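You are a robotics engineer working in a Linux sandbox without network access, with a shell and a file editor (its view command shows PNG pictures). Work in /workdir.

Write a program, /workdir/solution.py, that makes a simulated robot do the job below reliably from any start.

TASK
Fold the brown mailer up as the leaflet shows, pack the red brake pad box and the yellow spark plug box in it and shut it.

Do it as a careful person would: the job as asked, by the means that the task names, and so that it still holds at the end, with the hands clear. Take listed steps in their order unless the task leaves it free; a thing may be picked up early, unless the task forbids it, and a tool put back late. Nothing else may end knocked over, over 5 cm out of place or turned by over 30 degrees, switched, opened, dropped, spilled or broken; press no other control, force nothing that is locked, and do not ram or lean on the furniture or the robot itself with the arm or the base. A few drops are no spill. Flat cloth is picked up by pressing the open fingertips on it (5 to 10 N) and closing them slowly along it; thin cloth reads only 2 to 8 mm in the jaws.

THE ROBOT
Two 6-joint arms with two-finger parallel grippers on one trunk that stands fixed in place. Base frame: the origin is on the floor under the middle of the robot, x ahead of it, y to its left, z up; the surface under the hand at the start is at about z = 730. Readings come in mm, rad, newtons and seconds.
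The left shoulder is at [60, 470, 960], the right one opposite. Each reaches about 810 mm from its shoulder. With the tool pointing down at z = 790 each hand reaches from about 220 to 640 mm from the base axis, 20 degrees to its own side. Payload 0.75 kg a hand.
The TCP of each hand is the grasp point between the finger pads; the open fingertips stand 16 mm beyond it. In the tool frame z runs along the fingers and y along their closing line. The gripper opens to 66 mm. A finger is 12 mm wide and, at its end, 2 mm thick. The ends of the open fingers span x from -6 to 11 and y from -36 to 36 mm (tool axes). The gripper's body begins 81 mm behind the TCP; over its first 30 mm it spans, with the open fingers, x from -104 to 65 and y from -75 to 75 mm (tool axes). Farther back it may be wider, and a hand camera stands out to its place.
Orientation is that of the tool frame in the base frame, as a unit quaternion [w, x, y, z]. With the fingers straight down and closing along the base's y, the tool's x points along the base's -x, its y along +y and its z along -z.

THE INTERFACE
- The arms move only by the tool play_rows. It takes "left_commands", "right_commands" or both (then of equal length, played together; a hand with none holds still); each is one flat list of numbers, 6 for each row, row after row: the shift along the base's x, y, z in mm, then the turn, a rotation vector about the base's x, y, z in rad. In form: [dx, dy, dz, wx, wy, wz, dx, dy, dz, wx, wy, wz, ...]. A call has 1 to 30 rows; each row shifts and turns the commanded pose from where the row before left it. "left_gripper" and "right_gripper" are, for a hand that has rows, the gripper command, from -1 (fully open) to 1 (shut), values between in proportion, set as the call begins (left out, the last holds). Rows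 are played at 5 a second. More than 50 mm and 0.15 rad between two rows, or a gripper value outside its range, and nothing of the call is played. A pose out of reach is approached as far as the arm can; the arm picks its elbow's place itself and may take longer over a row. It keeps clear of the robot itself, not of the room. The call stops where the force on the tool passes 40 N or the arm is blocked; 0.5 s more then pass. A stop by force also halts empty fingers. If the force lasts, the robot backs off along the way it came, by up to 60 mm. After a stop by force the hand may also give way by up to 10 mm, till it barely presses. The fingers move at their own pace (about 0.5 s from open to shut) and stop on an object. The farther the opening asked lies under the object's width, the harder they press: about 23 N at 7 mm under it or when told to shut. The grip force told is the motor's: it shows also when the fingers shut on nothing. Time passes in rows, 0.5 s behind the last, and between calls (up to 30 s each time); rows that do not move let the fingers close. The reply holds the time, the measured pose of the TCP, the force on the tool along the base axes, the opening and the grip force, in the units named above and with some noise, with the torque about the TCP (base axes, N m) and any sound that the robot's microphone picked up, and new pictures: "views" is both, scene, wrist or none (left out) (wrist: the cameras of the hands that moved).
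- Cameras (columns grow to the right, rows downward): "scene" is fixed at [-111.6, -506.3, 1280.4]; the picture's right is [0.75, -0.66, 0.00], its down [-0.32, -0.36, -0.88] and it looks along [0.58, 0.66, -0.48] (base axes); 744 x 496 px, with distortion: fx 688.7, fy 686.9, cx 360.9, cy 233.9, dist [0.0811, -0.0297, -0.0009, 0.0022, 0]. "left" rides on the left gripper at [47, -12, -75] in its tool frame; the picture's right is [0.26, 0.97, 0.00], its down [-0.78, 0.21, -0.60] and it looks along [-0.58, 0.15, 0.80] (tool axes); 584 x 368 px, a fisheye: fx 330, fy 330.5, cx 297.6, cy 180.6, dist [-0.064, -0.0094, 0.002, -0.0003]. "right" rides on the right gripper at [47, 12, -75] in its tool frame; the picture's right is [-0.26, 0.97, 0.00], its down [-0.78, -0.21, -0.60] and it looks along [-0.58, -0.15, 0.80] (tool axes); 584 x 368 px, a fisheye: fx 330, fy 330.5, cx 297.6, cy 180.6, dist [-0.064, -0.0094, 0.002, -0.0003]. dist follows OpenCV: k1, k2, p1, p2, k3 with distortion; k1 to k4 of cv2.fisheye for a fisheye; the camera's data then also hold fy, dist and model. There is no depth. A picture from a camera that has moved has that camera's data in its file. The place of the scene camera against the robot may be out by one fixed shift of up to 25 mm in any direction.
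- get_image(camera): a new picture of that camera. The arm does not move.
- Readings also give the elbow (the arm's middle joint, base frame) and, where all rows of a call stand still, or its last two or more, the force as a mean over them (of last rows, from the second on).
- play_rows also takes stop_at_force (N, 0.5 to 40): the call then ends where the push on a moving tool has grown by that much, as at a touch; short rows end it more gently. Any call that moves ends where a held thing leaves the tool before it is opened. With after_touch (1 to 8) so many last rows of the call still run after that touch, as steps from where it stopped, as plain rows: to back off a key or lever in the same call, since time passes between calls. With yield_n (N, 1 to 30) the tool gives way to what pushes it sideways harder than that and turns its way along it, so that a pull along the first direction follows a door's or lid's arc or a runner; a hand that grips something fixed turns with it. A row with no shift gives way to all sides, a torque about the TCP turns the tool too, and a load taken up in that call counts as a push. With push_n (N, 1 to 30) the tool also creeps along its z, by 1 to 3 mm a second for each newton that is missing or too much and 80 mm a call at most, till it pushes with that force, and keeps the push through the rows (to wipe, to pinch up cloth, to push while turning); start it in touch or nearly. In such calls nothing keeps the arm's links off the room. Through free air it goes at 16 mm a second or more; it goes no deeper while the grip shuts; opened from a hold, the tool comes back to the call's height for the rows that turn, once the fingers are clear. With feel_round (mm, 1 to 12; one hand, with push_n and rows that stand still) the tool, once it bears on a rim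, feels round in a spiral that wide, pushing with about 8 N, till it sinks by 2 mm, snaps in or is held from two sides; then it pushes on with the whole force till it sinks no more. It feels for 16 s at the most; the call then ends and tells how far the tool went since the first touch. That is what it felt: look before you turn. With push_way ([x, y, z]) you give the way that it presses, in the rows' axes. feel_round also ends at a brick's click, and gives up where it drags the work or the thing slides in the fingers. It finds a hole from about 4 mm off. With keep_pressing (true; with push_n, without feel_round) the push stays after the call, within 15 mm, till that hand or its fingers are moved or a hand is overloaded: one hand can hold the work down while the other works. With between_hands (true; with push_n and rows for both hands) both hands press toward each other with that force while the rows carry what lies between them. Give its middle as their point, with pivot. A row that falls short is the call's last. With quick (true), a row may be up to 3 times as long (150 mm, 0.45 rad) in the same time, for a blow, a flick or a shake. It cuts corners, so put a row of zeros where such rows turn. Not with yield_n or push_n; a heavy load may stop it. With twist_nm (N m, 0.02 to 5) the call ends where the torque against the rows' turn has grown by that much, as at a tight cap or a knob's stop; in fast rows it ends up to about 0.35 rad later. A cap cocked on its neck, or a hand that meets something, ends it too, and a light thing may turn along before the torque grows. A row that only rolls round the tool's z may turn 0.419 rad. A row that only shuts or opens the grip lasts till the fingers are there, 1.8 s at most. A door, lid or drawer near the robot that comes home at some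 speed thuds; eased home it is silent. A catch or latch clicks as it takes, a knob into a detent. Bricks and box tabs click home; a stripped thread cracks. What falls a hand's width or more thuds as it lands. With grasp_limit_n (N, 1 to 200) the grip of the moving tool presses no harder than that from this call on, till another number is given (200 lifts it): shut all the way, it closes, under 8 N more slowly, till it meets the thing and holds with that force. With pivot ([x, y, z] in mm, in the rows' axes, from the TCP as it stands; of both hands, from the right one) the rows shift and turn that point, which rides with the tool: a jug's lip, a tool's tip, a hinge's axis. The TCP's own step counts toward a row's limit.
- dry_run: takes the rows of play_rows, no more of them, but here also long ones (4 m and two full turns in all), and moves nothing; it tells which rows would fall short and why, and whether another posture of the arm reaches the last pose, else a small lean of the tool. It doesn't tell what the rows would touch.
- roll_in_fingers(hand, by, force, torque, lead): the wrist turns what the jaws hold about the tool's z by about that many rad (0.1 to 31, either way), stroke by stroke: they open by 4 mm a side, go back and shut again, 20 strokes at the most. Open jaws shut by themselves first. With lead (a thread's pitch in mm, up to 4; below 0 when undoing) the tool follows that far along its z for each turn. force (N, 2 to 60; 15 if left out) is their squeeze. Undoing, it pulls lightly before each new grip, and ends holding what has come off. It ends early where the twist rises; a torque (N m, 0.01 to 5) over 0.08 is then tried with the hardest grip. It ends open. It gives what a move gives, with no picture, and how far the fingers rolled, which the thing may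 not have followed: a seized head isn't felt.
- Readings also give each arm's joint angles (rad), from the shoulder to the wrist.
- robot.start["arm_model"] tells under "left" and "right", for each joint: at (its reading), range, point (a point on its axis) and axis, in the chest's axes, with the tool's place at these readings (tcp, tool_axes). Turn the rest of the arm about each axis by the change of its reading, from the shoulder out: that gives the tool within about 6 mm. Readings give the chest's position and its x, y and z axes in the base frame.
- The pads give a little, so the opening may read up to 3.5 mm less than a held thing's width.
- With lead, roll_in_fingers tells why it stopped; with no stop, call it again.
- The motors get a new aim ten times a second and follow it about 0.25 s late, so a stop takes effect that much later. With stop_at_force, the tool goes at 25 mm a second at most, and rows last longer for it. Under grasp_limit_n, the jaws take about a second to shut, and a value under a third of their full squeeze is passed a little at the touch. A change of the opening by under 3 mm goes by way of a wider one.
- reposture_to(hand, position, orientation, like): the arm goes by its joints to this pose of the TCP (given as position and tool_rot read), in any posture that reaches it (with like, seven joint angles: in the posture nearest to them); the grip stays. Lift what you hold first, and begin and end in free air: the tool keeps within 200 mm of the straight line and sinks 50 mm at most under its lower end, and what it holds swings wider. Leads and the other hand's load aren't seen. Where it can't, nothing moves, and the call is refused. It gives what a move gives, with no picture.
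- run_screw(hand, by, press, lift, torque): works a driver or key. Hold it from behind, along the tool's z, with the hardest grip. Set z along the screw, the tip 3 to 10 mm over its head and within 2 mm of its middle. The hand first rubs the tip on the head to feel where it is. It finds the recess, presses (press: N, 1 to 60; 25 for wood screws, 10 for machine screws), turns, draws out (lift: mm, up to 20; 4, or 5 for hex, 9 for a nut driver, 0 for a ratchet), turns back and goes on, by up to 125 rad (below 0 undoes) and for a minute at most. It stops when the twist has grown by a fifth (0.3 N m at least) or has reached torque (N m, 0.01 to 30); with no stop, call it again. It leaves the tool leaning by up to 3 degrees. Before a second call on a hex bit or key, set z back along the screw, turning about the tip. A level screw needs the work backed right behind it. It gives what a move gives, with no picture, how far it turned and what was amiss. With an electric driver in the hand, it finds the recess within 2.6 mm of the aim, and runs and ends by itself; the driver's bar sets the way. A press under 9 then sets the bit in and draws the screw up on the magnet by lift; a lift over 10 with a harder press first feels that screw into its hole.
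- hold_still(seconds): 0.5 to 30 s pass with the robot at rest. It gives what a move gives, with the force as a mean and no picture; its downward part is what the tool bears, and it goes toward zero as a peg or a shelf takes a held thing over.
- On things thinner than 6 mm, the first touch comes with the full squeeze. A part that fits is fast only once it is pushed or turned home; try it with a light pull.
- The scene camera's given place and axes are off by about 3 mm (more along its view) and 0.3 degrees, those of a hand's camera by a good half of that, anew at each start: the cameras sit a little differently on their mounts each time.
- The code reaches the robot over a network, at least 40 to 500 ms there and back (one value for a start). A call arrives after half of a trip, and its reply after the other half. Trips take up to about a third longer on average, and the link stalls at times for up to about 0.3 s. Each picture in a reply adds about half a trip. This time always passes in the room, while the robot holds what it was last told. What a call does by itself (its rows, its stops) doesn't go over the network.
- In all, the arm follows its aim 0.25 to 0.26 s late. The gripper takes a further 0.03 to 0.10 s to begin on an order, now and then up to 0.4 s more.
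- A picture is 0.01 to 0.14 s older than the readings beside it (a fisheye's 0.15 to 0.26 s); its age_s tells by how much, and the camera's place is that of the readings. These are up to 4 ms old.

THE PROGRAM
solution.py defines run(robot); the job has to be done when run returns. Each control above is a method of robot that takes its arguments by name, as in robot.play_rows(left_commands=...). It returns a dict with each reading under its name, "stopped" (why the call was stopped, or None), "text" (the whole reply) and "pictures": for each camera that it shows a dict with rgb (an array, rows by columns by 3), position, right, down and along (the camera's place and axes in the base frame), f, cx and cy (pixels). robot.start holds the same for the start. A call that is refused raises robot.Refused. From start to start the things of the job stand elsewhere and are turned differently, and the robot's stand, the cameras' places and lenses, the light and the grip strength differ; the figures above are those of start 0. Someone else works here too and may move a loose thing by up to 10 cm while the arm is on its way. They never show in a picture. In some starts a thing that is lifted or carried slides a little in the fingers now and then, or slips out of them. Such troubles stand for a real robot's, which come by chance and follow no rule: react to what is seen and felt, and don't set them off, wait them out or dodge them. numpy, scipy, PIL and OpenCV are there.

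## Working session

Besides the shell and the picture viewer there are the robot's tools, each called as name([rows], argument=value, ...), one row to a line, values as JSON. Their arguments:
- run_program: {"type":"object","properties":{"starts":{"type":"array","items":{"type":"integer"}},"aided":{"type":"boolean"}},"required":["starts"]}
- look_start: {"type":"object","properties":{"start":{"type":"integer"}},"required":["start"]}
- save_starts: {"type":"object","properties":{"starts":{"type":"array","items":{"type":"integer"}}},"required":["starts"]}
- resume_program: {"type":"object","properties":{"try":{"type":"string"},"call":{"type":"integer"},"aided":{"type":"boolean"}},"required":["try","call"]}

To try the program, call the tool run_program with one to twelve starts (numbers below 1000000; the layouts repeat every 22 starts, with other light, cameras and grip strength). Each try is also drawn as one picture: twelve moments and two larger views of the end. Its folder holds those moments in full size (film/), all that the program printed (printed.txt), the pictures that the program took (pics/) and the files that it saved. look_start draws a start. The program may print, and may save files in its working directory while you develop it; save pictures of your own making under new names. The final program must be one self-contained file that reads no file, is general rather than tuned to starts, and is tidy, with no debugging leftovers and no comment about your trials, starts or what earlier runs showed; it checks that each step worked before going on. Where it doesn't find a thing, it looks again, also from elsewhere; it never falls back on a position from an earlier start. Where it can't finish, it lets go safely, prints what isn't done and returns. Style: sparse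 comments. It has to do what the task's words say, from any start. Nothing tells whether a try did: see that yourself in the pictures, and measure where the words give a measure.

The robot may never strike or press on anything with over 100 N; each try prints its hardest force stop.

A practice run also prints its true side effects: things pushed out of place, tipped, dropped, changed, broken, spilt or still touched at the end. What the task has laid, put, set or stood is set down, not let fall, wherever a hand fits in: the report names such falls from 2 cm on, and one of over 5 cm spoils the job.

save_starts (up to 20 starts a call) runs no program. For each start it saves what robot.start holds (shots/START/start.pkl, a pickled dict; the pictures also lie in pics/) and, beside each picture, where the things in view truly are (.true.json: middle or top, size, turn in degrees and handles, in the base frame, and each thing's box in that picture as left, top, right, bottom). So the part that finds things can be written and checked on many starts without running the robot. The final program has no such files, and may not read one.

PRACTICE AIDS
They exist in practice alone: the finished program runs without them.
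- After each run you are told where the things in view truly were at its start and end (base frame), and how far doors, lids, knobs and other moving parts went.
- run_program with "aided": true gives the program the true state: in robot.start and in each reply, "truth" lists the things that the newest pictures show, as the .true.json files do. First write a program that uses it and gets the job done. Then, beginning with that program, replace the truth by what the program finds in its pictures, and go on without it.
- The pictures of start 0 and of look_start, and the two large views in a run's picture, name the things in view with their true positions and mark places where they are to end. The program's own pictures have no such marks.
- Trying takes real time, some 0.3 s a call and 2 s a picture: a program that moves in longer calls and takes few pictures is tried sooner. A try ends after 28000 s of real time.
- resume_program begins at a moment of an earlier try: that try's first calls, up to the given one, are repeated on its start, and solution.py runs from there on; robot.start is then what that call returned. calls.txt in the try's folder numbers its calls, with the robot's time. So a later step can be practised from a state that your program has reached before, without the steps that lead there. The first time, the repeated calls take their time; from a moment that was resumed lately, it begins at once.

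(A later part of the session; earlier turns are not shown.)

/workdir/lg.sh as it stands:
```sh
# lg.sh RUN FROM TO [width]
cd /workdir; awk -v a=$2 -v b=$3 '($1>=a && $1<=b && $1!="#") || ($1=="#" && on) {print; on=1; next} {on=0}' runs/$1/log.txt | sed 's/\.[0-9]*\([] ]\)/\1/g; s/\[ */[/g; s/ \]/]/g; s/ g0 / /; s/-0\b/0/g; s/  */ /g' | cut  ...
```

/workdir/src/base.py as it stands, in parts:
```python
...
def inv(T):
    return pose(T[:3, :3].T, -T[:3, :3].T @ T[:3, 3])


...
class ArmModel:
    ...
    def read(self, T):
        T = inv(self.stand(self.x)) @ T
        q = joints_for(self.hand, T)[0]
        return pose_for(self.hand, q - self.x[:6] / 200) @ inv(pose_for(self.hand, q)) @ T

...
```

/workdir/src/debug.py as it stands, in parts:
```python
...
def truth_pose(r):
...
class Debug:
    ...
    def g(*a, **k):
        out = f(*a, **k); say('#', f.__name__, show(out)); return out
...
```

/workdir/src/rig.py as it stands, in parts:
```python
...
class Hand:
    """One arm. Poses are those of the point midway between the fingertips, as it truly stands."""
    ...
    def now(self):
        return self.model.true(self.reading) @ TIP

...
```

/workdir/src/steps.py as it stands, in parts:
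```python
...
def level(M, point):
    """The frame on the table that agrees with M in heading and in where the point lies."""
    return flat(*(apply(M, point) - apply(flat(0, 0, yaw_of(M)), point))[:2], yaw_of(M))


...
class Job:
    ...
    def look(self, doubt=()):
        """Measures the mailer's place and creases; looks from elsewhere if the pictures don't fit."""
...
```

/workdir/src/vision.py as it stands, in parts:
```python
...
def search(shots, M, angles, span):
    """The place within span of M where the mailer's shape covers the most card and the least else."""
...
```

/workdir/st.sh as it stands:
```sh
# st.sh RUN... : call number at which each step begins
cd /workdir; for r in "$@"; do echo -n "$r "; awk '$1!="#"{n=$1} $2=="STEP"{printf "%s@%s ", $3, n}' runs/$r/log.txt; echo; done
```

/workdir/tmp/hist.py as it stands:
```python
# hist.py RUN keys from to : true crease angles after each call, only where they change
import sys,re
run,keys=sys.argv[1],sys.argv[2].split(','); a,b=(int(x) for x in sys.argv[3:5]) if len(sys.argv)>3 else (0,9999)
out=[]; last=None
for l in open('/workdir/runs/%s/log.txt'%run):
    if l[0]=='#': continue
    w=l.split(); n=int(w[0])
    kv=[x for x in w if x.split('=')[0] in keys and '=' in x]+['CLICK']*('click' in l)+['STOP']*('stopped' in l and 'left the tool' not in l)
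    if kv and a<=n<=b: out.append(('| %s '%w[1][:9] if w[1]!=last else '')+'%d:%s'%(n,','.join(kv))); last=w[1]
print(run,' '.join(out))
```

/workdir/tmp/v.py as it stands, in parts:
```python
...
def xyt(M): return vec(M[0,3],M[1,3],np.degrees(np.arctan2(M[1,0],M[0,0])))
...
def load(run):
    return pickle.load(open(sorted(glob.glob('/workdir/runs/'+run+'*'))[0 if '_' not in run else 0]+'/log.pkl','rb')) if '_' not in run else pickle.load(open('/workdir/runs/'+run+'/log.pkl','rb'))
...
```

View /workdir/tmp/a.png

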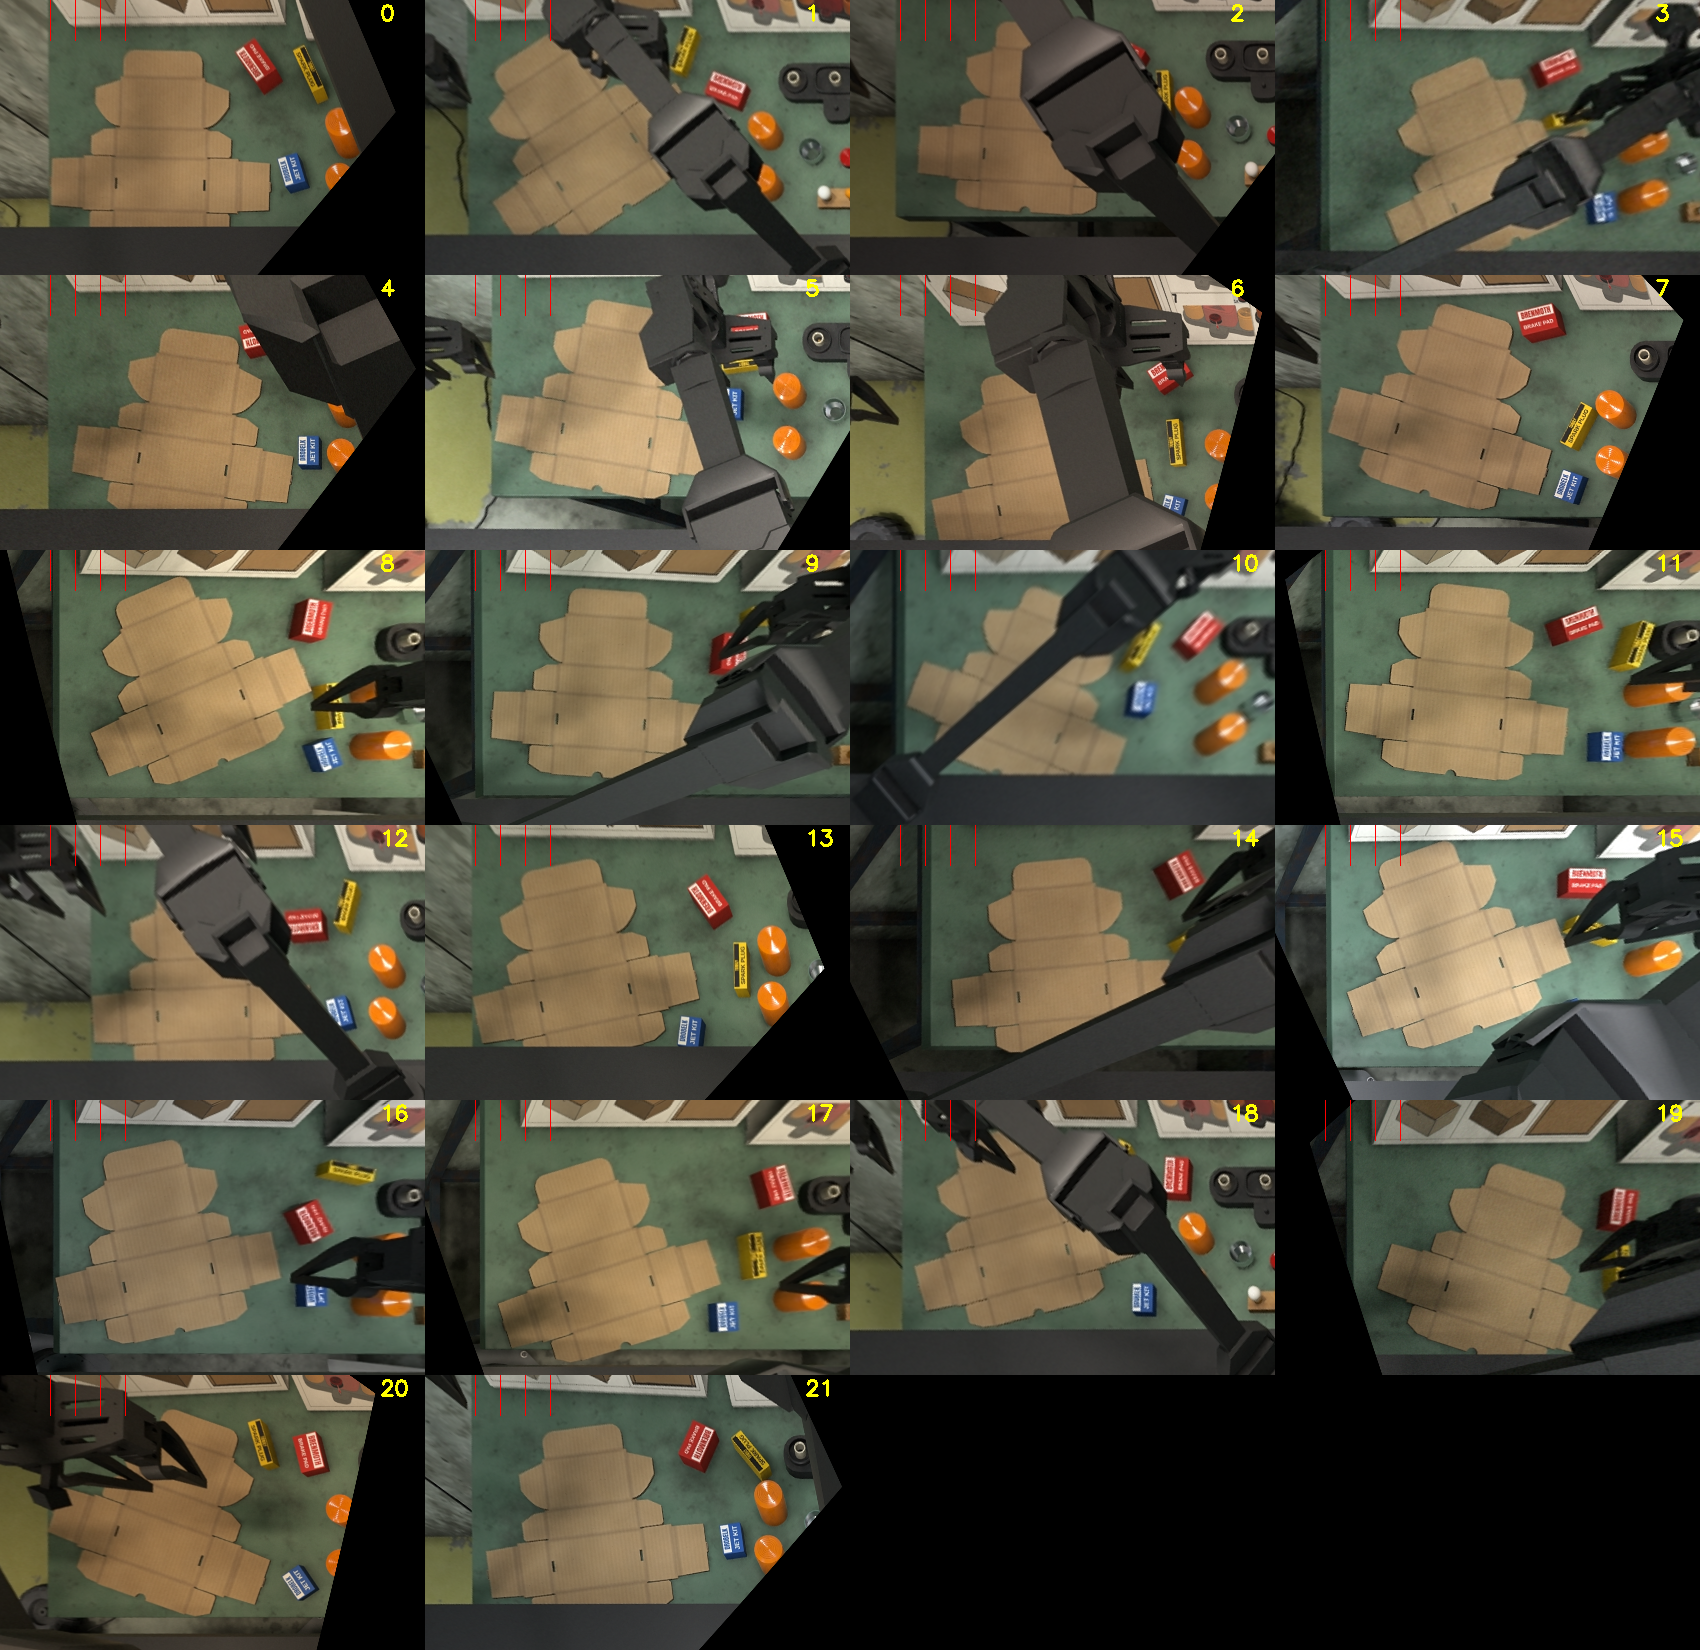

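```bash
cd /workdir
sh lg.sh 060_start117 112 190 170
```

```text
112 look l [-33 174 190] d[-4 0 0] F[2 -1 -6] o66 
# track q0.92
# M [383 142 -1] err[0 0 0] F=84/84 B=65/66 rfe=87/93 rbe=88/86
# STEP 5 right side wall
113 park r [-28 -264 190] d[3 1 0] F[7 10 -1] o66 
114 hold_back l [96 161 96] d[1 0 4] F[-9 -1 4] o40 
115 hold_back l [80 70 63] d[0 -2 0] F[0 1 3] o40 
116 hold_back l [80 70 62] d[1 1 -1] F[7 -2 0] o2 g28 M387,146,732 -1 t1
117 set_back l [63 70 68] d[1 2 -1] F[9 0 -8] o2 g28 M385,147,732 -1 t0 B=80
118 raise_flap l [63 80 76] d[1 1 0] F[-8 0 6] o2 g28 M384,149,757 -1 t13 lo=8
119 raise_flap r [-7 -245 47] d[-4 -2 2] F[-5 -5 4] o0 g21 M385,149,757 -1 t13
120 raise_flap r [-2 -207 35] d[1 1 0] F[-5 -6 4] o0 g20 
121 both l [64 70 68] d[2 3 -1] F[8 1 -7] o2 g28 | r [-1 -189 46] d[2 -2 -3] F[-5 -6 3] o0 g20 M385,148,732 -1 t1 lo=1 ri=9 ro=24 rt=10
122 bear l [59 70 68] d[14 -5 22] F[3 -3 23] o2 g28 M384,148,732 -1 t1 B=84 lid=-2
123 raise_flap r [-1 -99 102] d[2 -1 -1] F[-6 -10 3] o0 g21 M381,150,732 -3 t0 B=83 rbe=88 ri=7 ro=82 rt=8
124 bear l [62 71 73] d[3 3 5] F[-4 1 -1] o2 g28 M385,151,737 -2 t3 B=79 lid=-1 ri=4 ro=83 rt=5
125 both l [63 71 68] d[1 2 -1] F[-7 6 6] o2 g28 | r [-1 -100 99] d[0 0 -4] F[7 6 -5] o0 g21 M381,33,735 0 t2 lid=0 ri=4 rt=4
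126 bear l [60 70 68] d[13 -9 26] F[6 -6 17] o2 g28 M378,35,732 -1 t0 B=83 lid=-1 ro=84
127 set_back l [48 70 68] d[13 -7 24] F[10 -6 9] o2 g28 M372,40,731 -4 t0 B=93 lid=-4 rbe=89 ri=2 ro=83 rt=3 rw=-3
128 roll_in r [8 -102 94] d[1 0 -3] F[7 9 -4] o0 g20 M371,41,731 -4 t0 ri=4 rt=5
129 roll_in r [8 -108 92] d[-2 1 0] F[6 9 -4] o28 M370,41,732 -5 t0 ro=87 rw=-4
130 roll_in r [9 -115 88] d[-1 1 1] F[6 8 -4] o56 ro=90 rt=7
131 roll_in r [12 -86 57] d[3 2 8] F[-1 -4 6] o56 M370,41,731 -4 t0 B=92 ri=62 rt=26 rw=-4
132 roll_in r [11 -84 54] d[3 2 6] F[-5 -8 5] o40 ri=74 ro=87 rt=28 rw=-2
133 roll_in r [11 -87 53] d[2 3 7] F[8 9 -2] o29 g1 M370,41,731 -5 t0 ri=87 ro=84 rt=26
134 roll_in r [11 -89 53] d[2 4 9] F[3 3 2] o26 g2 M370,42,731 -5 t0 ri=96 rt=22
135 roll_in r [11 -83 47] d[3 5 12] F[-4 -9 9] o29 g2 rfe=104 ri=105 ro=88 rt=20
136 roll_in r [7 -81 31] d[-1 3 7] F[-6 -10 4] o31 g1 lid=-3 rfe=89 ri=122 rt=21
137 roll_in r [5 -82 23] d[-1 5 7] F[-4 -9 2] o26 g1 M371,43,731 -4 t0 ri=132 ro=90
138 roll_in r [6 -84 18] d[0 0 0] F[1 2 -1] o24 stopped in row 3 (right hand): the held thing left the tool; the commanded M371,43,732 -4 t0 ri=129 rt=32
139 roll_in r [5 -87 15] d[-1 2 3] F[-3 -3 6] o24 g1 M370,43,731 -4 t0 B=91 rbe=90 rt=35
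140 roll_in r [5 -90 12] d[-3 3 -2] F[8 17 -8] o8 g28 M368,40,732 -4 t1 ri=122 rt=58
141 roll_in r [4 -90 13] d[-3 3 -2] F[6 14 -9] o9 g9 M367,39,733 -4 t1 lid=-2 ri=120 rt=59 rw=-1
142 roll_in r [1 -90 1] d[8 17 20] F[6 12 17] o9 g8 M367,39,731 -4 t0 lid=-3 ri=118 rt=62
143 roll_in r [1 -90 1] d[0 0 1] F[-1 -2 -4] o9 g8 M366,39,732 -4 t0
144 roll_in r [2 -92 12] d[-6 1 -5] F[6 14 -9] o14 g2 M367,39,732 -3 t0 rfe=90 ri=122 rt=56
145 roll_in r [1 -91 14] d[-7 2 -4] F[2 7 -2] o9 g16 M367,38,733 -3 t1 ri=121 rt=59
146 roll_in r [1 -90 5] d[9 15 25] F[1 5 23] o9 g16 M366,38,731 -3 t0 ri=118 rt=62
147 roll_in r [1 -91 6] d[-1 0 2] F[-2 -2 0] o8 g16 M366,38,732 -4 t1
148 roll_in r [2 -90 7] d[0 0 2] F[0 3 -2] o26 M366,38,732 -4 t0 ri=115 rt=55
149 roll_in r [-9 -95 68] d[-1 -3 -5] F[5 8 -5] o26 M364,38,732 -4 t0 rbe=87 rfe=87 ri=76 ro=56 rt=34
150 seat r [-44 -149 129] d[-1 -1 2] F[9 7 -3] o0 g19 M364,39,732 -4 t0 ri=75 ro=52
151 seat r [11 -81 84] d[-2 -1 2] F[-5 -6 3] o0 g20 
152 seat r [15 -80 61] d[9 17 30] F[1 3 23] o0 g20 M364,39,731 -4 t0 rfe=85 ri=89 ro=49 rt=31
153 seat r [13 -78 89] d[0 2 0] F[6 7 -7] o0 g19 M364,39,732 -4 t0 rfe=87 ri=75 ro=50 rt=33
154 set_back l [64 70 67] d[4 1 4] F[-6 0 7] o2 g28 M366,38,734 -2 t1 B=79 rbe=86
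155 bear l [64 70 67] d[4 1 4] F[-6 1 8] o2 g28 M366,38,733 -2 t1
156 let_go l [63 71 65] d[3 1 2] F[-2 1 4] o24 M367,38,731 -2 t0 lid=-1
157 let_go l [65 178 113] d[-1 2 -4] F[9 -1 -7] o24 
158 look r [-16 -212 165] d[1 -1 0] F[1 1 -6] o66 
159 look r [-24 -175 189] d[0 -1 0] F[-5 -7 -2] o66 
160 look l [-19 174 189] d[0 -1 0] F[9 -6 0] o66 
# track q0.50
# track q0.73
161 look l [-61 211 189] d[0 -1 -1] F[8 -7 1] o66 
162 look r [-55 -217 189] d[2 0 0] F[6 8 0] o66 
# track q0.87
# M [363 37 -2] err[-1 0 0] F=85/84 B=75/79 ro=43/50 rt=101/33 ri=1/74
163 park r [-32 -265 190] d[0 -1 1] F[7 7 1] o66 
164 hold_back l [77 163 102] d[1 2 4] F[-8 0 4] o40 
165 hold_back l [66 70 67] d[-1 -2 0] F[-8 3 5] o40 
166 hold_back l [68 70 67] d[0 0 0] F[4 -3 0] o2 g28 M367,40,732 -2 t0 B=76
167 set_back l [63 70 68] d[2 2 -1] F[9 -2 -1] o2 g28 M365,41,732 -2 t0 B=79 lid=0
168 raise_flap l [64 80 77] d[2 1 1] F[-6 1 6] o2 g27 M366,43,758 -1 t13 li=2 lo=7 lt=3
169 raise_flap r [-11 -237 46] d[-2 2 2] F[-5 -3 4] o0 g22 M366,43,759 -1 t13
170 raise_flap r [-6 -206 33] d[1 -1 -1] F[-4 -3 5] o0 g22 M366,42,759 -1 t13
171 both l [64 70 68] d[1 0 -1] F[0 1 -5] o2 g28 | r [-2 -184 49] d[1 0 0] F[-4 -4 0] o0 g22 M364,40,732 -1 t0 lo=1
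172 bear l [60 70 68] d[12 -9 25] F[4 -6 20] o2 g28 M361,42,732 -3 t0 B=82 lid=-1 lt=1
173 raise_flap r [-4 -98 102] d[-1 -1 -1] F[-5 -6 3] o0 g22 M360,43,732 -4 t0
174 bear l [63 71 76] d[3 0 7] F[-7 1 3] o2 g28 M363,40,739 -4 t4 B=78
175 both l [64 71 68] d[0 1 -1] F[-7 4 5] o2 g28 | r [0 -97 104] d[1 0 1] F[-6 -4 3] o0 g23 M380,31,734 0 t2 lid=0
176 bear l [60 70 68] d[11 -10 25] F[-1 -3 21] o2 g28 M375,34,732 -2 t0 B=83 lid=-2
177 set_back l [48 70 68] d[14 -7 24] F[10 -5 10] o2 g28 M371,38,732 -4 t0 B=93 lid=-4 rbe=88
178 roll_in r [5 -101 96] d[1 0 0] F[6 9 -4] o0 g22 M370,38,732 -4 t0
179 roll_in r [6 -108 91] d[0 0 -1] F[5 9 -4] o28 
180 roll_in r [8 -115 86] d[0 0 -1] F[7 11 -4] o56 
181 roll_in r [8 -82 66] d[2 5 17] F[-9 -14 20] o56 M370,39,731 -4 t0 rfe=104 ri=57 ro=54 rt=62
182 roll_in r [8 -84 66] d[0 0 0] F[2 4 3] o45 stopped in row 2 (right hand): the force on the tool passed its limit at 40 M371,40,731 -4 t0 B=92 rfe=108 ri=66 ro=59 rt=5
183 withdraw l [49 69 68] d[0 0 -1] F[3 -1 -2] o26 M371,41,731 -4 t0 B=86 lid=-1 rbe=86 ri=70 rt=49
184 withdraw l [51 132 130] d[-3 0 -5] F[9 -2 -7] o26 M370,42,731 -3 t0 rbe=85 rfe=102 ri=74 rt=44
185 withdraw r [8 -86 67] d[0 0 0] F[-1 -3 -1] o57 M370,43,731 -2 t0 rbe=83 rfe=93 ri=76 ro=51 rt=42
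186 withdraw r [-7 -114 165] d[-1 -2 -5] F[0 2 -7] o57 M369,43,731 -3 t0 li=1 ri=75 rt=35
187 look l [-22 164 190] d[2 0 1] F[9 -7 0] o66 M369,43,731 -2 t0 ro=50
188 look r [-24 -185 189] d[-1 0 0] F[-5 -8 -1] o66 
# track q0.79
# track q0.78
# M [365 41 -2] err[-1 0 0] F=84/84 B=80/85 ro=50/50 rt=99/35 ri=0/74
189 park r [-30 -264 189] d[2 1 -1] F[8 7 0] o66 
190 hold_back l [67 160 103] d[-2 0 3] F[-6 1 5] o40 B=82
```

```bash
cd /workdir && for s in 110 113 114 115 117 118 119 121 124 129 130; do python3 tmp/hist.py 060_start$s lfe,lbe,rfe,rbe,B 40 118 | grep -o 'fold_ear.*' | sed 's/| [a-z_]* //g' | cut -c1-330; done
```

```text
fold_ear 74:lfe=154 76:lfe=92 79:B=72,lbe=150 80:lbe=152 81:lbe=91 96:rfe=144 97:rfe=147 98:rfe=87 101:B=68,rbe=146 102:rbe=148 103:rbe=88 114:B=80
fold_ear 85:lfe=154 87:lfe=92 90:B=70,lbe=151 92:lbe=90 107:rfe=148 108:rfe=151 109:rfe=90 112:B=66,rbe=150 113:rbe=153 114:rbe=91
fold_ear 66:lfe=165 67:lfe=164 68:lfe=98 71:B=69,lbe=144 72:lbe=145 73:lbe=86 88:rfe=148 89:rfe=151 90:rfe=90 93:B=66,rbe=143 94:B=64,rbe=144 95:rbe=86 106:B=80 110:B=81 111:B=86 112:B=82,rbe=88 113:B=78 115:B=81 116:B=92,rbe=89
fold_ear 78:lfe=156 79:lfe=158 80:lfe=94 83:B=72,lbe=147 84:lbe=149 85:lbe=89 104:rfe=145 105:rfe=149 106:rfe=88 109:B=64,rbe=140 110:B=63,rbe=142 111:B=64,rbe=84
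fold_ear 77:lfe=154 79:lfe=92 82:B=72,lbe=147 83:B=71,lbe=149 84:lbe=89 99:rfe=153 100:rfe=156 101:rfe=93 104:B=65,rbe=142 105:B=64,rbe=144 106:rbe=86 107:B=65 117:B=80
fold_ear 77:lfe=152 78:lfe=151 79:lfe=90 82:B=72,lbe=146 83:B=71,lbe=148 84:lbe=88 99:rfe=149 100:rfe=151 101:rfe=90 104:B=65,rbe=145 105:B=64,rbe=146 106:rbe=87 107:B=65 117:B=79
fold_ear 66:lfe=152 68:lfe=91 71:B=71,lbe=148 72:lbe=150 73:lbe=90 88:rfe=146 89:rfe=149 90:rfe=89 93:B=66,rbe=145 94:rbe=148 95:rbe=88 106:B=80 111:B=84 113:B=78 114:B=79 115:B=84 116:B=93,rbe=89
fold_ear 66:lfe=155 67:lfe=154 68:lfe=92 71:B=80,lbe=106 72:B=78,lbe=108 73:lbe=63 83:B=77 88:rfe=147 89:rfe=149 90:rfe=89 93:B=65,rbe=146 94:rbe=148 95:rbe=88 106:B=80 111:B=84 112:B=83 113:B=78 114:B=79 115:B=81 116:B=89,rbe=89
fold_ear 66:lbe=-0,lfe=151 67:B=77 68:lfe=90 71:B=71,lbe=148 72:B=70,lbe=150 73:lbe=89 83:B=70 88:rfe=151 89:rfe=154 90:rfe=92 93:B=65,rbe=148 94:rbe=150 95:rbe=89 106:B=78 111:B=84 112:B=82 113:B=78 115:B=82 116:B=92
fold_ear 85:lfe=155 87:lfe=92 90:B=72,lbe=146 91:lbe=148 92:lbe=88 107:rfe=148 108:rfe=152 109:rfe=90 112:B=67,rbe=148 113:rbe=149 114:rbe=89
fold_ear 77:lfe=150 79:lfe=88 82:B=67,lbe=136 83:B=66,lbe=137 84:B=67,lbe=81 94:B=68 99:rfe=148 100:rfe=149 101:rfe=89 104:B=65,rbe=149 105:rbe=151 106:rbe=90 108:B=66 117:B=78
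```

```bash
cd /workdir && cat > tmp/roll.py <<'E'
import sys,re
for run in sys.argv[2:]:
    side=sys.argv[1]; A={}; out=[]; M=''
    for l in open('/workdir/runs/%s/log.txt'%run):
        if l[0]=='#': continue
        w=l.split()
        A.update(x.split('=') for x in w if '=' in x)
        m=re.search(r'M\d+,-?\d+,\d+ (-?\d+)',l); M=m.group(1) if m else M
        if w[1]=='roll_in' and w[2]==side:
            p=[float(x) for x in re.search(r'\[(.*?)\]',l).group(1).split()]
            if not out: out.append('F%s B%s fe%s be%s yaw%s u%d:'%(A.get('F'),A.get('B'),A.get(side+'fe'),A.get(side+'be'),M,p[0]))
            k=len(out)
            if k>3 and k<16: out.append('%s/%s/%s'%(A.get(side+'o'),A.get(side+'t'),A.get(side+'i'))+('*' if 'click' in l else '')+('(fe%s)'%A[side+'fe'] if side+'fe=' in l and abs(int(A[side+'fe'])-90)>5 else '')+('(be%s)'%A[side+'be'] if side+'be=' in l and abs(int(A[side+'be'])-90)>5 else ''))
            else: out.append('*' if 'click' in l else '')
        elif out and w[1]=='seat' and 'click' in l: out.append('seat*')
        elif out and w[1]=='look': break
    print(run[-3:],' '.join(x for x in out if x))
E
python3 tmp/roll.py r $(cd runs; ls -d 060_*); echo; python3 tmp/roll.py l $(cd runs; ls -d 060_*)
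```

```text
110 F84 B91 fe88 be89 yaw-5 u9: 90/71/12 83/86/11 85/91/9 86/90/15 88/95/38 89/98/43 90/98/57 89/95/66 90/70/110 90/70/110 90/82/98* 90/82/98
113 F84 B93 fe90 be91 yaw-5 u7: 90/67/21 85/84/19 83/86/20 85/83/33 86/85/33 86/84/37 88/95/46 88/97/52 88/98/63 88/91/72 88/91/72 90/71/109 *
114 F84 B92 fe90 be89 yaw-5 u9: 90/67/21 85/79/19 85/88/16 86/87/23 88/93/39 88/94/49 89/97/58 89/90/70 89/90/73 90/69/111 90/69/111 90/80/100*
115 F84 B93 fe88 be89 yaw-5 u10: 90/64/23 83/79/21 85/86/19 86/86/27 88/94/39 88/95/48 90/98/58 90/98/64 90/70/110 90/70/110 90/80/100* 90/80/100
117 F84 B93 fe93 be89 yaw-4 u8: 90/26/62 87/28/74 84/26/87 84/22/96 88/20/105(fe104) 88/21/122 90/21/132 90/32/129 90/35/129 90/58/122 90/59/120 90/62/118
118 F84 B93 fe90 be89 yaw-4 u8: 90/66/22 85/79/20 88/84/18 88/91/27 88/93/39 89/93/48 89/97/60 89/94/68 89/92/70 90/70/110 90/70/110 90/82/99*
119 F84 B93 fe89 be89 yaw-5 u5: 90/69/16 83/82/16 83/88/16 84/86/23 90/80/42(fe101) 88/92/52 88/94/62 88/94/67 90/68/112 90/68/112 90/81/100* 90/81/100
121 F84 B89 fe89 be89 yaw-4 u6: 90/71/12 86/81/10 89/85/8 90/90/8 90/94/28 88/95/47 90/98/55 90/98/58 90/98/64 90/70/110 90/70/110 90/82/98*
122 
124 F84 B92 fe92 be89 yaw-5 u8: 90/66/25 85/80/23 85/88/20 88/93/19 88/95/28 88/95/44 88/96/52 90/98/61 89/98/63 89/71/109 89/71/109 89/80/100*
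129 F84 B91 fe90 be89 yaw-5 u9: 90/70/13 85/82/13 86/89/12 88/93/12 90/94/27 90/97/43 90/98/58 90/98/62 90/70/110 90/70/110 90/82/98* 90/82/98
130 F84 B92 fe89 be90 yaw-4 u11: 90/56/32 85/70/31 87/76/29 89/84/29 89/94/34 89/94/48 89/98/57 89/90/65 89/93/70 90/71/110 90/71/110 90/82/98*

110 F84 B91 fe92 be91 yaw-5 u0: 90/80/12 88/90/9 89/94/9 90/97/17 90/99/38 90/99/44 90/99/59 89/94/67 89/94/67 90/70/110 90/70/110 90/83/97*
113 F84 B92 fe92 be90 yaw-5 u0: 90/80/11 87/90/9 90/94/9 90/97/16 90/97/16 90/98/18 90/98/35 90/98/46 90/98/61 89/88/72 89/89/74 90/69/111 *
114 F84 B92 fe98 be89 yaw-6 u0: 90/79/11 88/87/9 90/91/10(fe96) 90/92/20 90/92/36 90/93/47 89/94/58 89/95/63 89/95/66 90/70/110 90/70/110 90/81/99*
115 F84 B92 fe94 be89 yaw-6 u-2: 90/81/11 87/90/11(fe98) 88/90/18 90/94/26 90/96/42 90/98/48 90/98/56 88/87/67 90/83/82 90/70/110 90/70/110 90/80/100*
117 
118 F84 B92 fe90 be89 yaw-5 u-1: 90/80/11 88/89/9 90/92/9 90/96/22 90/96/22 90/97/23 90/97/39 90/98/50 90/98/61 90/98/61 90/70/110 90/70/110 *
119 F85 B92 fe91 be90 yaw-5 u0: 90/80/11 88/89/9 90/92/9 90/95/17 90/96/16 88/96/38 88/96/46 88/96/50 90/98/60 90/96/65 90/70/110 90/70/110 *
121 F84 B84 fe92 be63 yaw-3 u0: 3/37/-1 3/37/-1 3/37/-1 3/37/-1 3/37/-1 3/37/-1 3/37/-1 3/37/-1 3/37/-1 3/37/-1 1/37/-1(fe83) 3/37/-1
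122 
124 F84 B92 fe90 be89 yaw-6 u-2: 90/79/12 87/88/10 89/94/9 90/96/13 90/98/39 90/98/44 90/98/61 90/98/61 90/70/110 90/70/110 90/82/99* 90/82/99
129 F84 B91 fe92 be89 yaw-3 u1: 90/77/11 89/86/10 89/94/10 89/96/20 90/98/34 90/98/43 90/98/56 89/93/69 90/70/110 90/70/110 90/82/98* 90/82/97
130 F84 B90 fe88 be89 yaw-4 u-2: 90/85/10 86/91/12 88/95/12 88/95/14 88/97/29 88/97/41 88/97/48 88/97/62 88/97/62 90/70/110 90/70/110 90/83/97*
```

```bash
cd /workdir && sh lg.sh 060_start121 57 80 170; sh lg.sh 060_start130 79 85 170;  sh lg.sh 060_start119 68 74 170; cat > tmp/t.py <<'E'
exec(open('/workdir/tmp/v.py').read())
for run in sorted(glob.glob('/workdir/runs/060_*')):
    log=load(os.path.basename(run)); G=log[-1]['G']; out=[]; Mt=None
    for i,r in enumerate(log):
        if not i: continue
        T=truth_pose(r); Mt=Mt if T is None else G@T
        if r['where'] in('set_back','bear','carry') and i<150 and i>105:
            h=Hand('left',r); h.model.x=log[-1]['x']['left']; g=r['hands']['left'].get('grasp')
            if g is None: continue
            E=level(h.now@inv(g),g[:3,3]); out.append('%s%s job%s'%(r['where'][:4],xyt(inv(Mt)@E).round().astype(int),xyt(inv(Mt)@r['job']['M']).round().astype(int)))
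    print(run[-3:],' '.join(' '.join(out[-7:]).split()))
E
python3 tmp/t.py | cut -c1-260
```

```text
57 look r [-36 -221 190] d[-2 2 1] F[-4 -4 0] o66 
# track q0.88
# M [390 194 1] err[0 0 0] F=84/84 B=78/78
# STEP 3 left ears
58 park l [-30 264 188] d[0 0 -1] F[9 0 -1] o66 
59 hold r [-49 -90 70] d[2 2 1] F[-4 -6 4] o36 
60 hold r [-53 -60 37] d[-2 0 0] F[-6 -10 4] o36 
61 hold r [-52 -60 37] d[1 1 0] F[-7 -9 3] o2 g33 M393,190,732 1 t0 F=89
62 carry r [-52 -60 37] d[1 3 0] F[-1 2 5] o2 g33 M380,123,732 0 t0
63 bear r [-53 -60 37] d[5 12 19] F[3 6 12] o2 g33 M379,121,732 1 t0 F=88
64 fold_ear l [-86 154 53] d[-3 -2 2] F[-4 1 4] o0 g24 
65 fold_ear l [-79 125 27] d[0 1 -1] F[-3 0 6] o0 g24 
66 fold_ear l [-33 65 29] d[3 2 1] F[-5 3 5] o0 g24 lfe=155
67 fold_ear l [-32 64 29] d[4 1 1] F[-2 2 4] o0 g24 | r [-53 -60 37] d[4 11 19] F[-1 2 16] o2 g33 M379,120,732 1 t0 lfe=154
68 fold_ear l [-26 163 71] d[1 0 1] F[6 0 -7] o0 g24 lfe=92
69 fold_ear l [80 159 46] d[0 1 0] F[-7 1 4] o0 g24 
70 fold_ear l [77 127 23] d[1 1 1] F[-7 1 6] o0 g24 
71 fold_ear l [37 85 30] d[0 2 -2] F[-7 5 7] o0 g24 M378,102,732 0 t0 B=80 F=89 lbe=106 lo=0
72 fold_ear l [39 85 30] d[2 1 -2] F[-3 3 4] o0 g24 | r [-52 -55 15] d[4 -2 -2] F[1 -2 6] o2 g33 M378,102,731 -1 t0 B=78 lbe=108
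73 fold_ear l [10 179 74] d[-1 -1 -1] F[6 0 -6] o0 g24 M378,102,731 0 t0 lbe=63
74 bear r [-52 -55 27] d[0 -2 -6] F[2 3 -7] o2 g33 M376,113,740 1 t6 F=85 ro=2
75 let_go r [-52 -55 29] d[0 -1 -4] F[0 3 -6] o24 M377,114,731 1 t0 ro=1
76 let_go r [-52 -146 108] d[2 -2 -5] F[7 7 -5] o24 
77 look l [-20 178 162] d[3 2 -3] F[7 -1 -3] o66 
78 look l [-32 180 188] d[1 2 -2] F[8 -3 1] o66 lid=0
79 look r [-33 -170 192] d[-2 1 3] F[-7 -10 -1] o66 
# track q0.91
# M [376 119 1] err[-1 0 0] F=84/84 B=77/77 lfe=87/92 lbe=86/63
# STEP 4 right ears
80 park r [-30 -264 186] d[1 0 -4] F[8 8 0] o66 
79 fold_ear l [-23 167 68] d[4 0 -2] F[6 -1 -8] o0 g24 lfe=88
80 fold_ear l [77 164 48] d[-4 2 2] F[-7 0 4] o0 g24 
81 fold_ear l [78 129 22] d[1 -1 -1] F[-8 2 4] o0 g24 
82 fold_ear l [39 71 33] d[0 3 0] F[-7 4 5] o0 g24 B=67 lbe=136
83 fold_ear l [40 71 33] d[1 2 0] F[-3 1 3] o0 g24 | r [-54 -56 39] d[3 11 21] F[-1 1 14] o2 g31 B=66 lbe=137
84 fold_ear l [13 170 76] d[0 2 1] F[5 -2 -8] o0 g24 B=67 lbe=81
85 bear r [-53 -57 43] d[2 1 10] F[-5 -8 6] o2 g31 M386,129,734 3 t2
68 fold_ear l [-25 166 70] d[1 2 0] F[5 0 -8] o0 g21 lfe=91
69 fold_ear l [80 159 47] d[-1 -1 1] F[-7 1 4] o0 g22 
70 fold_ear l [77 127 22] d[0 -1 -1] F[-5 2 5] o0 g21 
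71 fold_ear l [40 67 32] d[1 2 -1] F[-5 3 5] o0 g21 M390,124,731 1 t0 B=71 lbe=148
72 fold_ear l [41 67 32] d[2 1 -1] F[-3 1 4] o0 g21 | r [-53 -58 38] d[3 12 20] F[-1 0 17] o2 g27 lbe=150
73 fold_ear l [14 165 74] d[0 0 -2] F[6 0 -7] o0 g21 M390,124,732 1 t0 lbe=90
74 bear r [-52 -58 43] d[2 3 9] F[-5 -7 3] o2 g27 M389,126,735 2 t2
110 set_[ 4 -2 0] job[ 0 -3 0] bear[ 0 -1 -1] job[ 3 -5 1] bear[ 4 -2 1] job[ 0 -5 1] bear[ 1 -2 0] job[ 5 -5 2] set_[ 1 -2 0] job[ 6 -6 3] set_[ 2 -1 -1] job[-1 -5 0] bear[ 2 -1 -1] job[-1 -5 0]
113 bear[-2 -2 0] job[-4 -1 0] set_[ 2 -2 0] job[ 0 -3 0] bear[-3 0 -2] job[ 0 -5 0] bear[ 1 -1 0] job[-3 -4 0] bear[-2 -1 0] job[ 4 -5 1] set_[-2 -1 0] job[ 4 -6 2]
114 set_[ 2 -1 0] job[ 1 -2 0] bear[-2 0 -1] job[ 2 -4 0] bear[ 3 -1 1] job[-1 -3 0] bear[ 1 -1 0] job[ 6 -4 2] set_[-1 -1 0] job[ 6 -4 3] set_[ 2 -1 0] job[ 2 -5 0] bear[ 2 -1 0] job[ 2 -5 0]
115 bear[-2 -2 -1] job[-4 -1 -1] set_[4 0 1] job[ 4 -2 1] bear[-3 2 -1] job[ 5 -2 1] bear[3 1 1] job[-1 -2 1] bear[-1 1 0] job[ 8 -3 2] set_[-2 1 0] job[ 7 -5 3]
117 bear[-1 -1 0] job[-4 -3 0] set_[ 2 -2 0] job[ 1 -3 0] bear[-4 0 -2] job[ 1 -5 0] bear[ 1 -1 0] job[-2 -4 0] bear[-2 -1 -1] job[ 4 -4 1] set_[-2 -1 0] job[ 5 -6 2]
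118 bear[-2 0 -1] job[-3 1 -1] set_[3 0 0] job[2 0 0] bear[-2 2 -1] job[ 2 -3 0] bear[3 1 1] job[ 0 -1 1] bear[-1 1 0] job[ 5 -2 2] set_[-2 1 -1] job[ 4 -3 2]
119 set_[ 1 -2 0] job[-1 -3 0] bear[-4 0 -2] job[-2 -5 0] bear[ 1 -1 0] job[-5 -3 0] bear[-3 -2 0] job[ 2 -5 1] set_[-2 -2 0] job[ 2 -5 2] set_[ 0 -1 -1] job[ 1 -5 -1] bear[ 0 -1 -1] job[ 0 -5 -1]
121 set_[2 0 0] job[-1 0 0] bear[-2 2 -1] job[-1 -2 0] bear[1 2 0] job[-6 1 0] bear[1 1 0] job[ 3 -1 1] set_[ 2 1 -1] job[ 5 -2 2] set_[ 1 2 -1] job[-2 -4 -1] bear[ 1 2 -1] job[-2 -4 -1]
122 
124 set_[ 4 -2 0] job[ 1 -2 0] bear[-2 -1 -1] job[ 1 -4 1] bear[ 3 -2 1] job[-1 -4 1] bear[ 0 -2 0] job[ 4 -5 2] set_[-2 -1 -1] job[ 4 -4 2] set_[ 1 -1 0] job[ 0 -5 0] bear[ 1 -1 0] job[ 0 -5 0]
129 bear[-1 0 0] job[ 0 -2 0] set_[ 6 -2 0] job[ 3 -3 0] bear[ 3 -1 0] job[ 4 -5 1] bear[ 5 -1 0] job[ 1 -5 0] bear[ 2 -2 0] job[ 5 -4 2] set_[ 1 -1 0] job[ 7 -4 2]
130 bear[-1 1 0] job[-2 2 0] set_[ 4 -2 1] job[ 3 -3 0] bear[ 2 -1 0] job[ 3 -5 0] bear[ 4 -2 1] job[ 1 -5 1] bear[ 1 -2 0] job[ 6 -5 2] set_[-2 -2 0] job[ 5 -4 2]
```

```bash
cd /workdir && sh lg.sh 060_start118 287 345 170; sh st.sh 060_start110; sh lg.sh 060_start110 300 325 150
```

```text
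287 look l [-29 173 189] d[1 -1 -1] F[10 -5 0] o66 
# track q0.93
# M [371 34 -6] err[0 0 0] F=85/85 B=91/91 tuck=71/72 lw=90/91
# STEP 11 lid crease
288 park l [-30 265 190] d[1 0 1] F[10 -4 1] o66 
289 hold_side r [-43 -90 82] d[3 -1 0] F[-2 -9 3] o44 
290 hold_side r [-21 -88 47] d[-2 2 1] F[-2 -9 3] o44 
291 hold_side r [-20 -90 46] d[-1 2 1] F[-2 -8 4] o9 g29 M371,40,731 -6 t0 rt=94
292 bear r [-20 -90 46] d[9 11 17] F[3 6 16] o9 g29 M372,38,733 -7 t1
293 crease_lid l [23 135 169] d[-4 0 1] F[3 -1 3] o24 
294 crease_lid l [20 65 171] d[0 0 1] F[-9 3 4] o24 
295 crease_lid l [20 65 169] d[0 0 -2] F[-6 1 2] o2 g29 M372,37,733 -8 t1 lid=0 tuck=71
296 crease_lid l [3 67 160] d[6 4 1] F[10 -1 0] o2 g28 M372,37,732 -8 t0 lid=9
297 crease_lid l [-13 67 151] d[7 4 1] F[10 -2 0] o2 g29 M372,37,731 -8 t0 lid=18 tuck=72
298 bear r [-21 -90 47] d[-2 0 5] F[-2 -11 -1] o9 g29 M369,35,733 -8 t1
299 let_go r [-16 -88 50] d[0 3 9] F[-1 -6 0] o24 M365,36,732 -8 t0 lid=16 tuck=74
300 let_go r [-52 -130 128] d[-2 -1 -1] F[2 10 -4] o24 
301 crease_lid l [-17 67 145] d[6 3 4] F[7 0 2] o2 g28 M362,36,731 -8 t0 lid=21 tuck=77
302 crease_lid l [-28 67 134] d[6 1 5] F[1 3 9] o2 g29 M363,34,731 -8 t0 lid=29 tuck=78
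303 crease_lid l [-43 67 117] d[2 0 3] F[2 0 7] o2 g29 M364,33,731 -8 t0 lid=41 tuck=75
304 crease_lid l [-53 67 100] d[1 -2 2] F[3 0 6] o2 g29 M365,31,731 -8 t0 lid=52 tuck=73
305 crease_lid l [-58 67 88] d[0 -3 0] F[2 0 5] o2 g29 M366,31,731 -8 t0 lid=59 tuck=72
306 crease_lid l [-59 67 86] d[-1 -2 -1] F[1 0 4] o2 g29 | r [-53 -127 129] d[-2 -3 0] F[1 4 -3] o24 lid=60 lt=94 tuck=70
307 crease_lid l [-38 67 127] d[-2 -2 -1] F[-3 -1 -1] o2 g29 M367,31,732 -8 t0 lid=36
308 crease_lid l [-37 69 129] d[0 0 -2] F[7 -1 -9] o18 M367,31,731 -8 t0 lid=35
309 crease_lid l [-30 138 130] d[1 -1 -2] F[8 -2 -9] o18 
310 look r [-25 -171 190] d[2 0 0] F[3 7 -2] o66 
311 look l [-30 178 189] d[0 0 -1] F[10 -6 0] o66 
# track q0.94
# M [367 28 -8] err[0 0 0] F=86/85 B=91/91 lid=35/35
# STEP 12 shutting the lid
312 park r [-28 -263 190] d[0 1 0] F[6 7 -1] o66 
313 shut l [1 55 171] d[-2 2 1] F[-12 6 0] o63 
314 shut l [-12 29 127] d[3 -1 3] F[2 -1 4] o63 
315 shut l [-21 27 106] d[-2 -2 -3] F[10 -9 -2] o55 g1 lid=45 tuck=83
316 shut l [-27 25 93] d[-2 -4 -2] F[7 -7 -2] o45 g1 M371,31,731 -10 t0 lid=54 tuck=97
317 shut l [-30 24 85] d[-1 -4 -1] F[1 -1 6] o44 g1 M372,31,731 -10 t0 lid=60 tuck=98
318 shut l [-30 24 84] d[2 -4 4] F[-1 1 10] o45 g3 
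319 shut l [-30 24 80] d[0 0 0] F[4 -5 0] o44 g1 stopped in row 3 (left hand): the held thing left the tool; the commanded p F=91 lid=63
320 shut l [-34 27 79] d[2 -1 4] F[4 -6 -2] o46 g3 M373,31,731 -11 t0 lid=65 tuck=90
321 shut l [-42 28 77] d[4 0 9] F[-9 6 3] o50 lid=81 tuck=74
322 shut l [-42 29 71] d[2 -7 14] F[-5 1 10] o50 lid=85 tuck=58
323 shut l [-42 29 70] d[2 -7 13] F[-3 -1 10] o50 M374,31,731 -11 t0 tuck=52
324 shut l [-41 30 86] d[4 3 5] F[0 -1 -5] o50 M373,31,731 -11 t0 lid=73 tuck=59
325 shut l [-41 31 129] d[4 4 2] F[0 -1 -6] o50 M373,32,731 -10 t0 lid=53
326 look l [-42 171 193] d[1 -1 3] F[10 -6 0] o66 
327 look r [-25 -177 190] d[2 0 1] F[-4 -8 -1] o66 
# track q0.94
# M [373 28 -10] err[0 0 0] F=90/91 B=91/91 lid=53/53 tuck=61/59
328 park r [-20 -268 189] d[-1 -2 0] F[5 7 1] o66 
329 shut l [-29 42 157] d[-4 -2 1] F[-10 7 0] o66 
330 shut l [-30 28 104] d[3 -1 1] F[3 -1 3] o66 
331 shut l [-29 29 92] d[-3 0 -3] F[9 -8 -3] o55 M372,32,731 -10 t0 lid=60 tuck=74
332 shut l [-35 29 92] d[-3 0 -3] F[9 -8 -4] o45 M382,29,731 -13 t0 tuck=77
333 shut l [-38 27 85] d[-2 -1 -1] F[3 -2 2] o45 M383,28,731 -14 t0 lid=65
334 shut l [-41 27 79] d[-1 -1 0] F[1 0 4] o45 lid=67
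335 shut l [-44 28 75] d[-2 0 -1] F[-5 6 1] o44 g1 lid=71 tuck=74
336 shut l [-49 28 72] d[2 1 5] F[-11 8 8] o50 M384,28,731 -14 t0 lid=85 tuck=60
337 shut l [-50 29 70] d[1 -8 13] F[1 -3 17] o49 lid=86 tuck=46
338 shut l [-50 29 70] d[1 -8 13] F[0 -1 16] o49 M384,29,731 -14 t0 tuck=41
339 shut l [-52 29 80] d[-1 2 -2] F[0 0 -5] o50 lid=80 tuck=59
340 shut l [-52 30 123] d[-1 3 -4] F[0 0 -6] o50 M383,29,731 -13 t0 lid=54
341 look l [-58 170 191] d[0 -1 2] F[9 -5 -1] o66 
342 look r [-26 -176 190] d[-3 1 0] F[-4 -9 -2] o66 
# track q0.93
# M [383 26 -13] err[0 0 0] F=92/91 B=91/91 lid=53/53 tuck=61/59
343 park r [-2 -266 190] d[2 0 0] F[5 8 1] o66 
344 shut l [-27 45 157] d[-2 1 1] F[-11 6 -2] o66 
345 shut l [-32 29 104] d[2 0 1] F[2 -1 4] o66 
060_start110 0@ 1@26 2@54 3@65 4@87 5@109 6@152 7@193 8@207 9@222 10@256 11@281 12@305 13@320 
300 crease_lid l [-58 66 87] d[0 -1 0] F[1 0 4] o2 g34 | r [-55 -131 127] d[0 -2 -2] F[1 5 -4] o24 M366,27,731 -4 t0 tuck=74
301 crease_lid l [-38 66 127] d[-1 -1 0] F[-2 0 -1] o2 g33 M367,27,731 -4 t0 lid=35
302 crease_lid l [-38 66 130] d[1 0 0] F[5 -2 -9] o18 lid=34
303 crease_lid l [-27 136 131] d[5 0 0] F[6 -3 -8] o18 
304 look r [-32 -175 190] d[-1 -1 0] F[4 7 -2] o66 
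305 look l [-31 175 188] d[-3 0 -2] F[9 -7 0] o66 
# track q0.93
# M [363 25 -4] err[0 0 0] F=85/85 B=91/91 lid=33/34
# STEP 12 shutting the lid
306 park r [-30 -263 192] d[0 1 2] F[7 6 0] o66 
307 shut l [4 56 174] d[-1 2 3] F[-10 6 -2] o63 
308 shut l [-12 28 126] d[1 -1 1] F[2 -1 3] o63 
309 shut l [-19 28 107] d[-1 -2 -1] F[8 -8 -2] o55 g1 M366,27,731 -3 t0 lid=44 tuck=87
310 shut l [-25 26 94] d[-2 -3 0] F[5 -9 -2] o45 g1 M370,27,731 -5 t0 lid=53 tuck=99
311 shut l [-28 26 85] d[-1 -3 0] F[1 -2 5] o44 g1 lid=59 tuck=101
312 shut l [-29 27 80] d[1 -2 1] F[-1 1 6] o44 g1 lid=63
313 shut l [-29 27 77] d[4 -2 2] F[-5 6 4] o44 g1 lid=66
314 shut l [-36 27 70] d[4 -2 3] F[-7 8 4] o50 M369,28,731 -5 t0 lid=87 tuck=92
315 shut l [-37 29 65] d[2 -7 8] F[-1 -1 10] o49 lid=91 lw=89 tuck=88
316 shut l [-37 29 65] d[2 -7 8] F[-1 -1 11] o49 
317 shut l [-40 29 79] d[0 1 -2] F[1 -1 -7] o50 
318 shut l [-39 28 124] d[1 1 -3] F[0 -1 -7] o50 
319 look l [-35 172 191] d[0 -1 1] F[8 -6 0] o66 
320 look r [-30 -175 190] d[-1 1 1] F[-5 -7 -2] o66 
# track q0.94
# M [365 26 -4] err[0 0 0] F=85/85 B=91/91 lid=89/91 tuck=104/88
# STEP 13 squaring the front
321 square_up l [-94 54 130] d[0 2 3] F[0 0 2] o0 g22 
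322 press r [0 -39 86] d[1 -5 0] F[1 0 3] o50 
323 press r [-1 -34 67] d[-2 0 -1] F[-2 -3 5] o50 
324 press r [-1 -35 60] d[4 10 16] F[-5 -3 14] o49 M370,29,731 -5 t0
325 square_up l [-68 17 46] d[0 -2 -1] F[-6 6 4] o0 g23 
```

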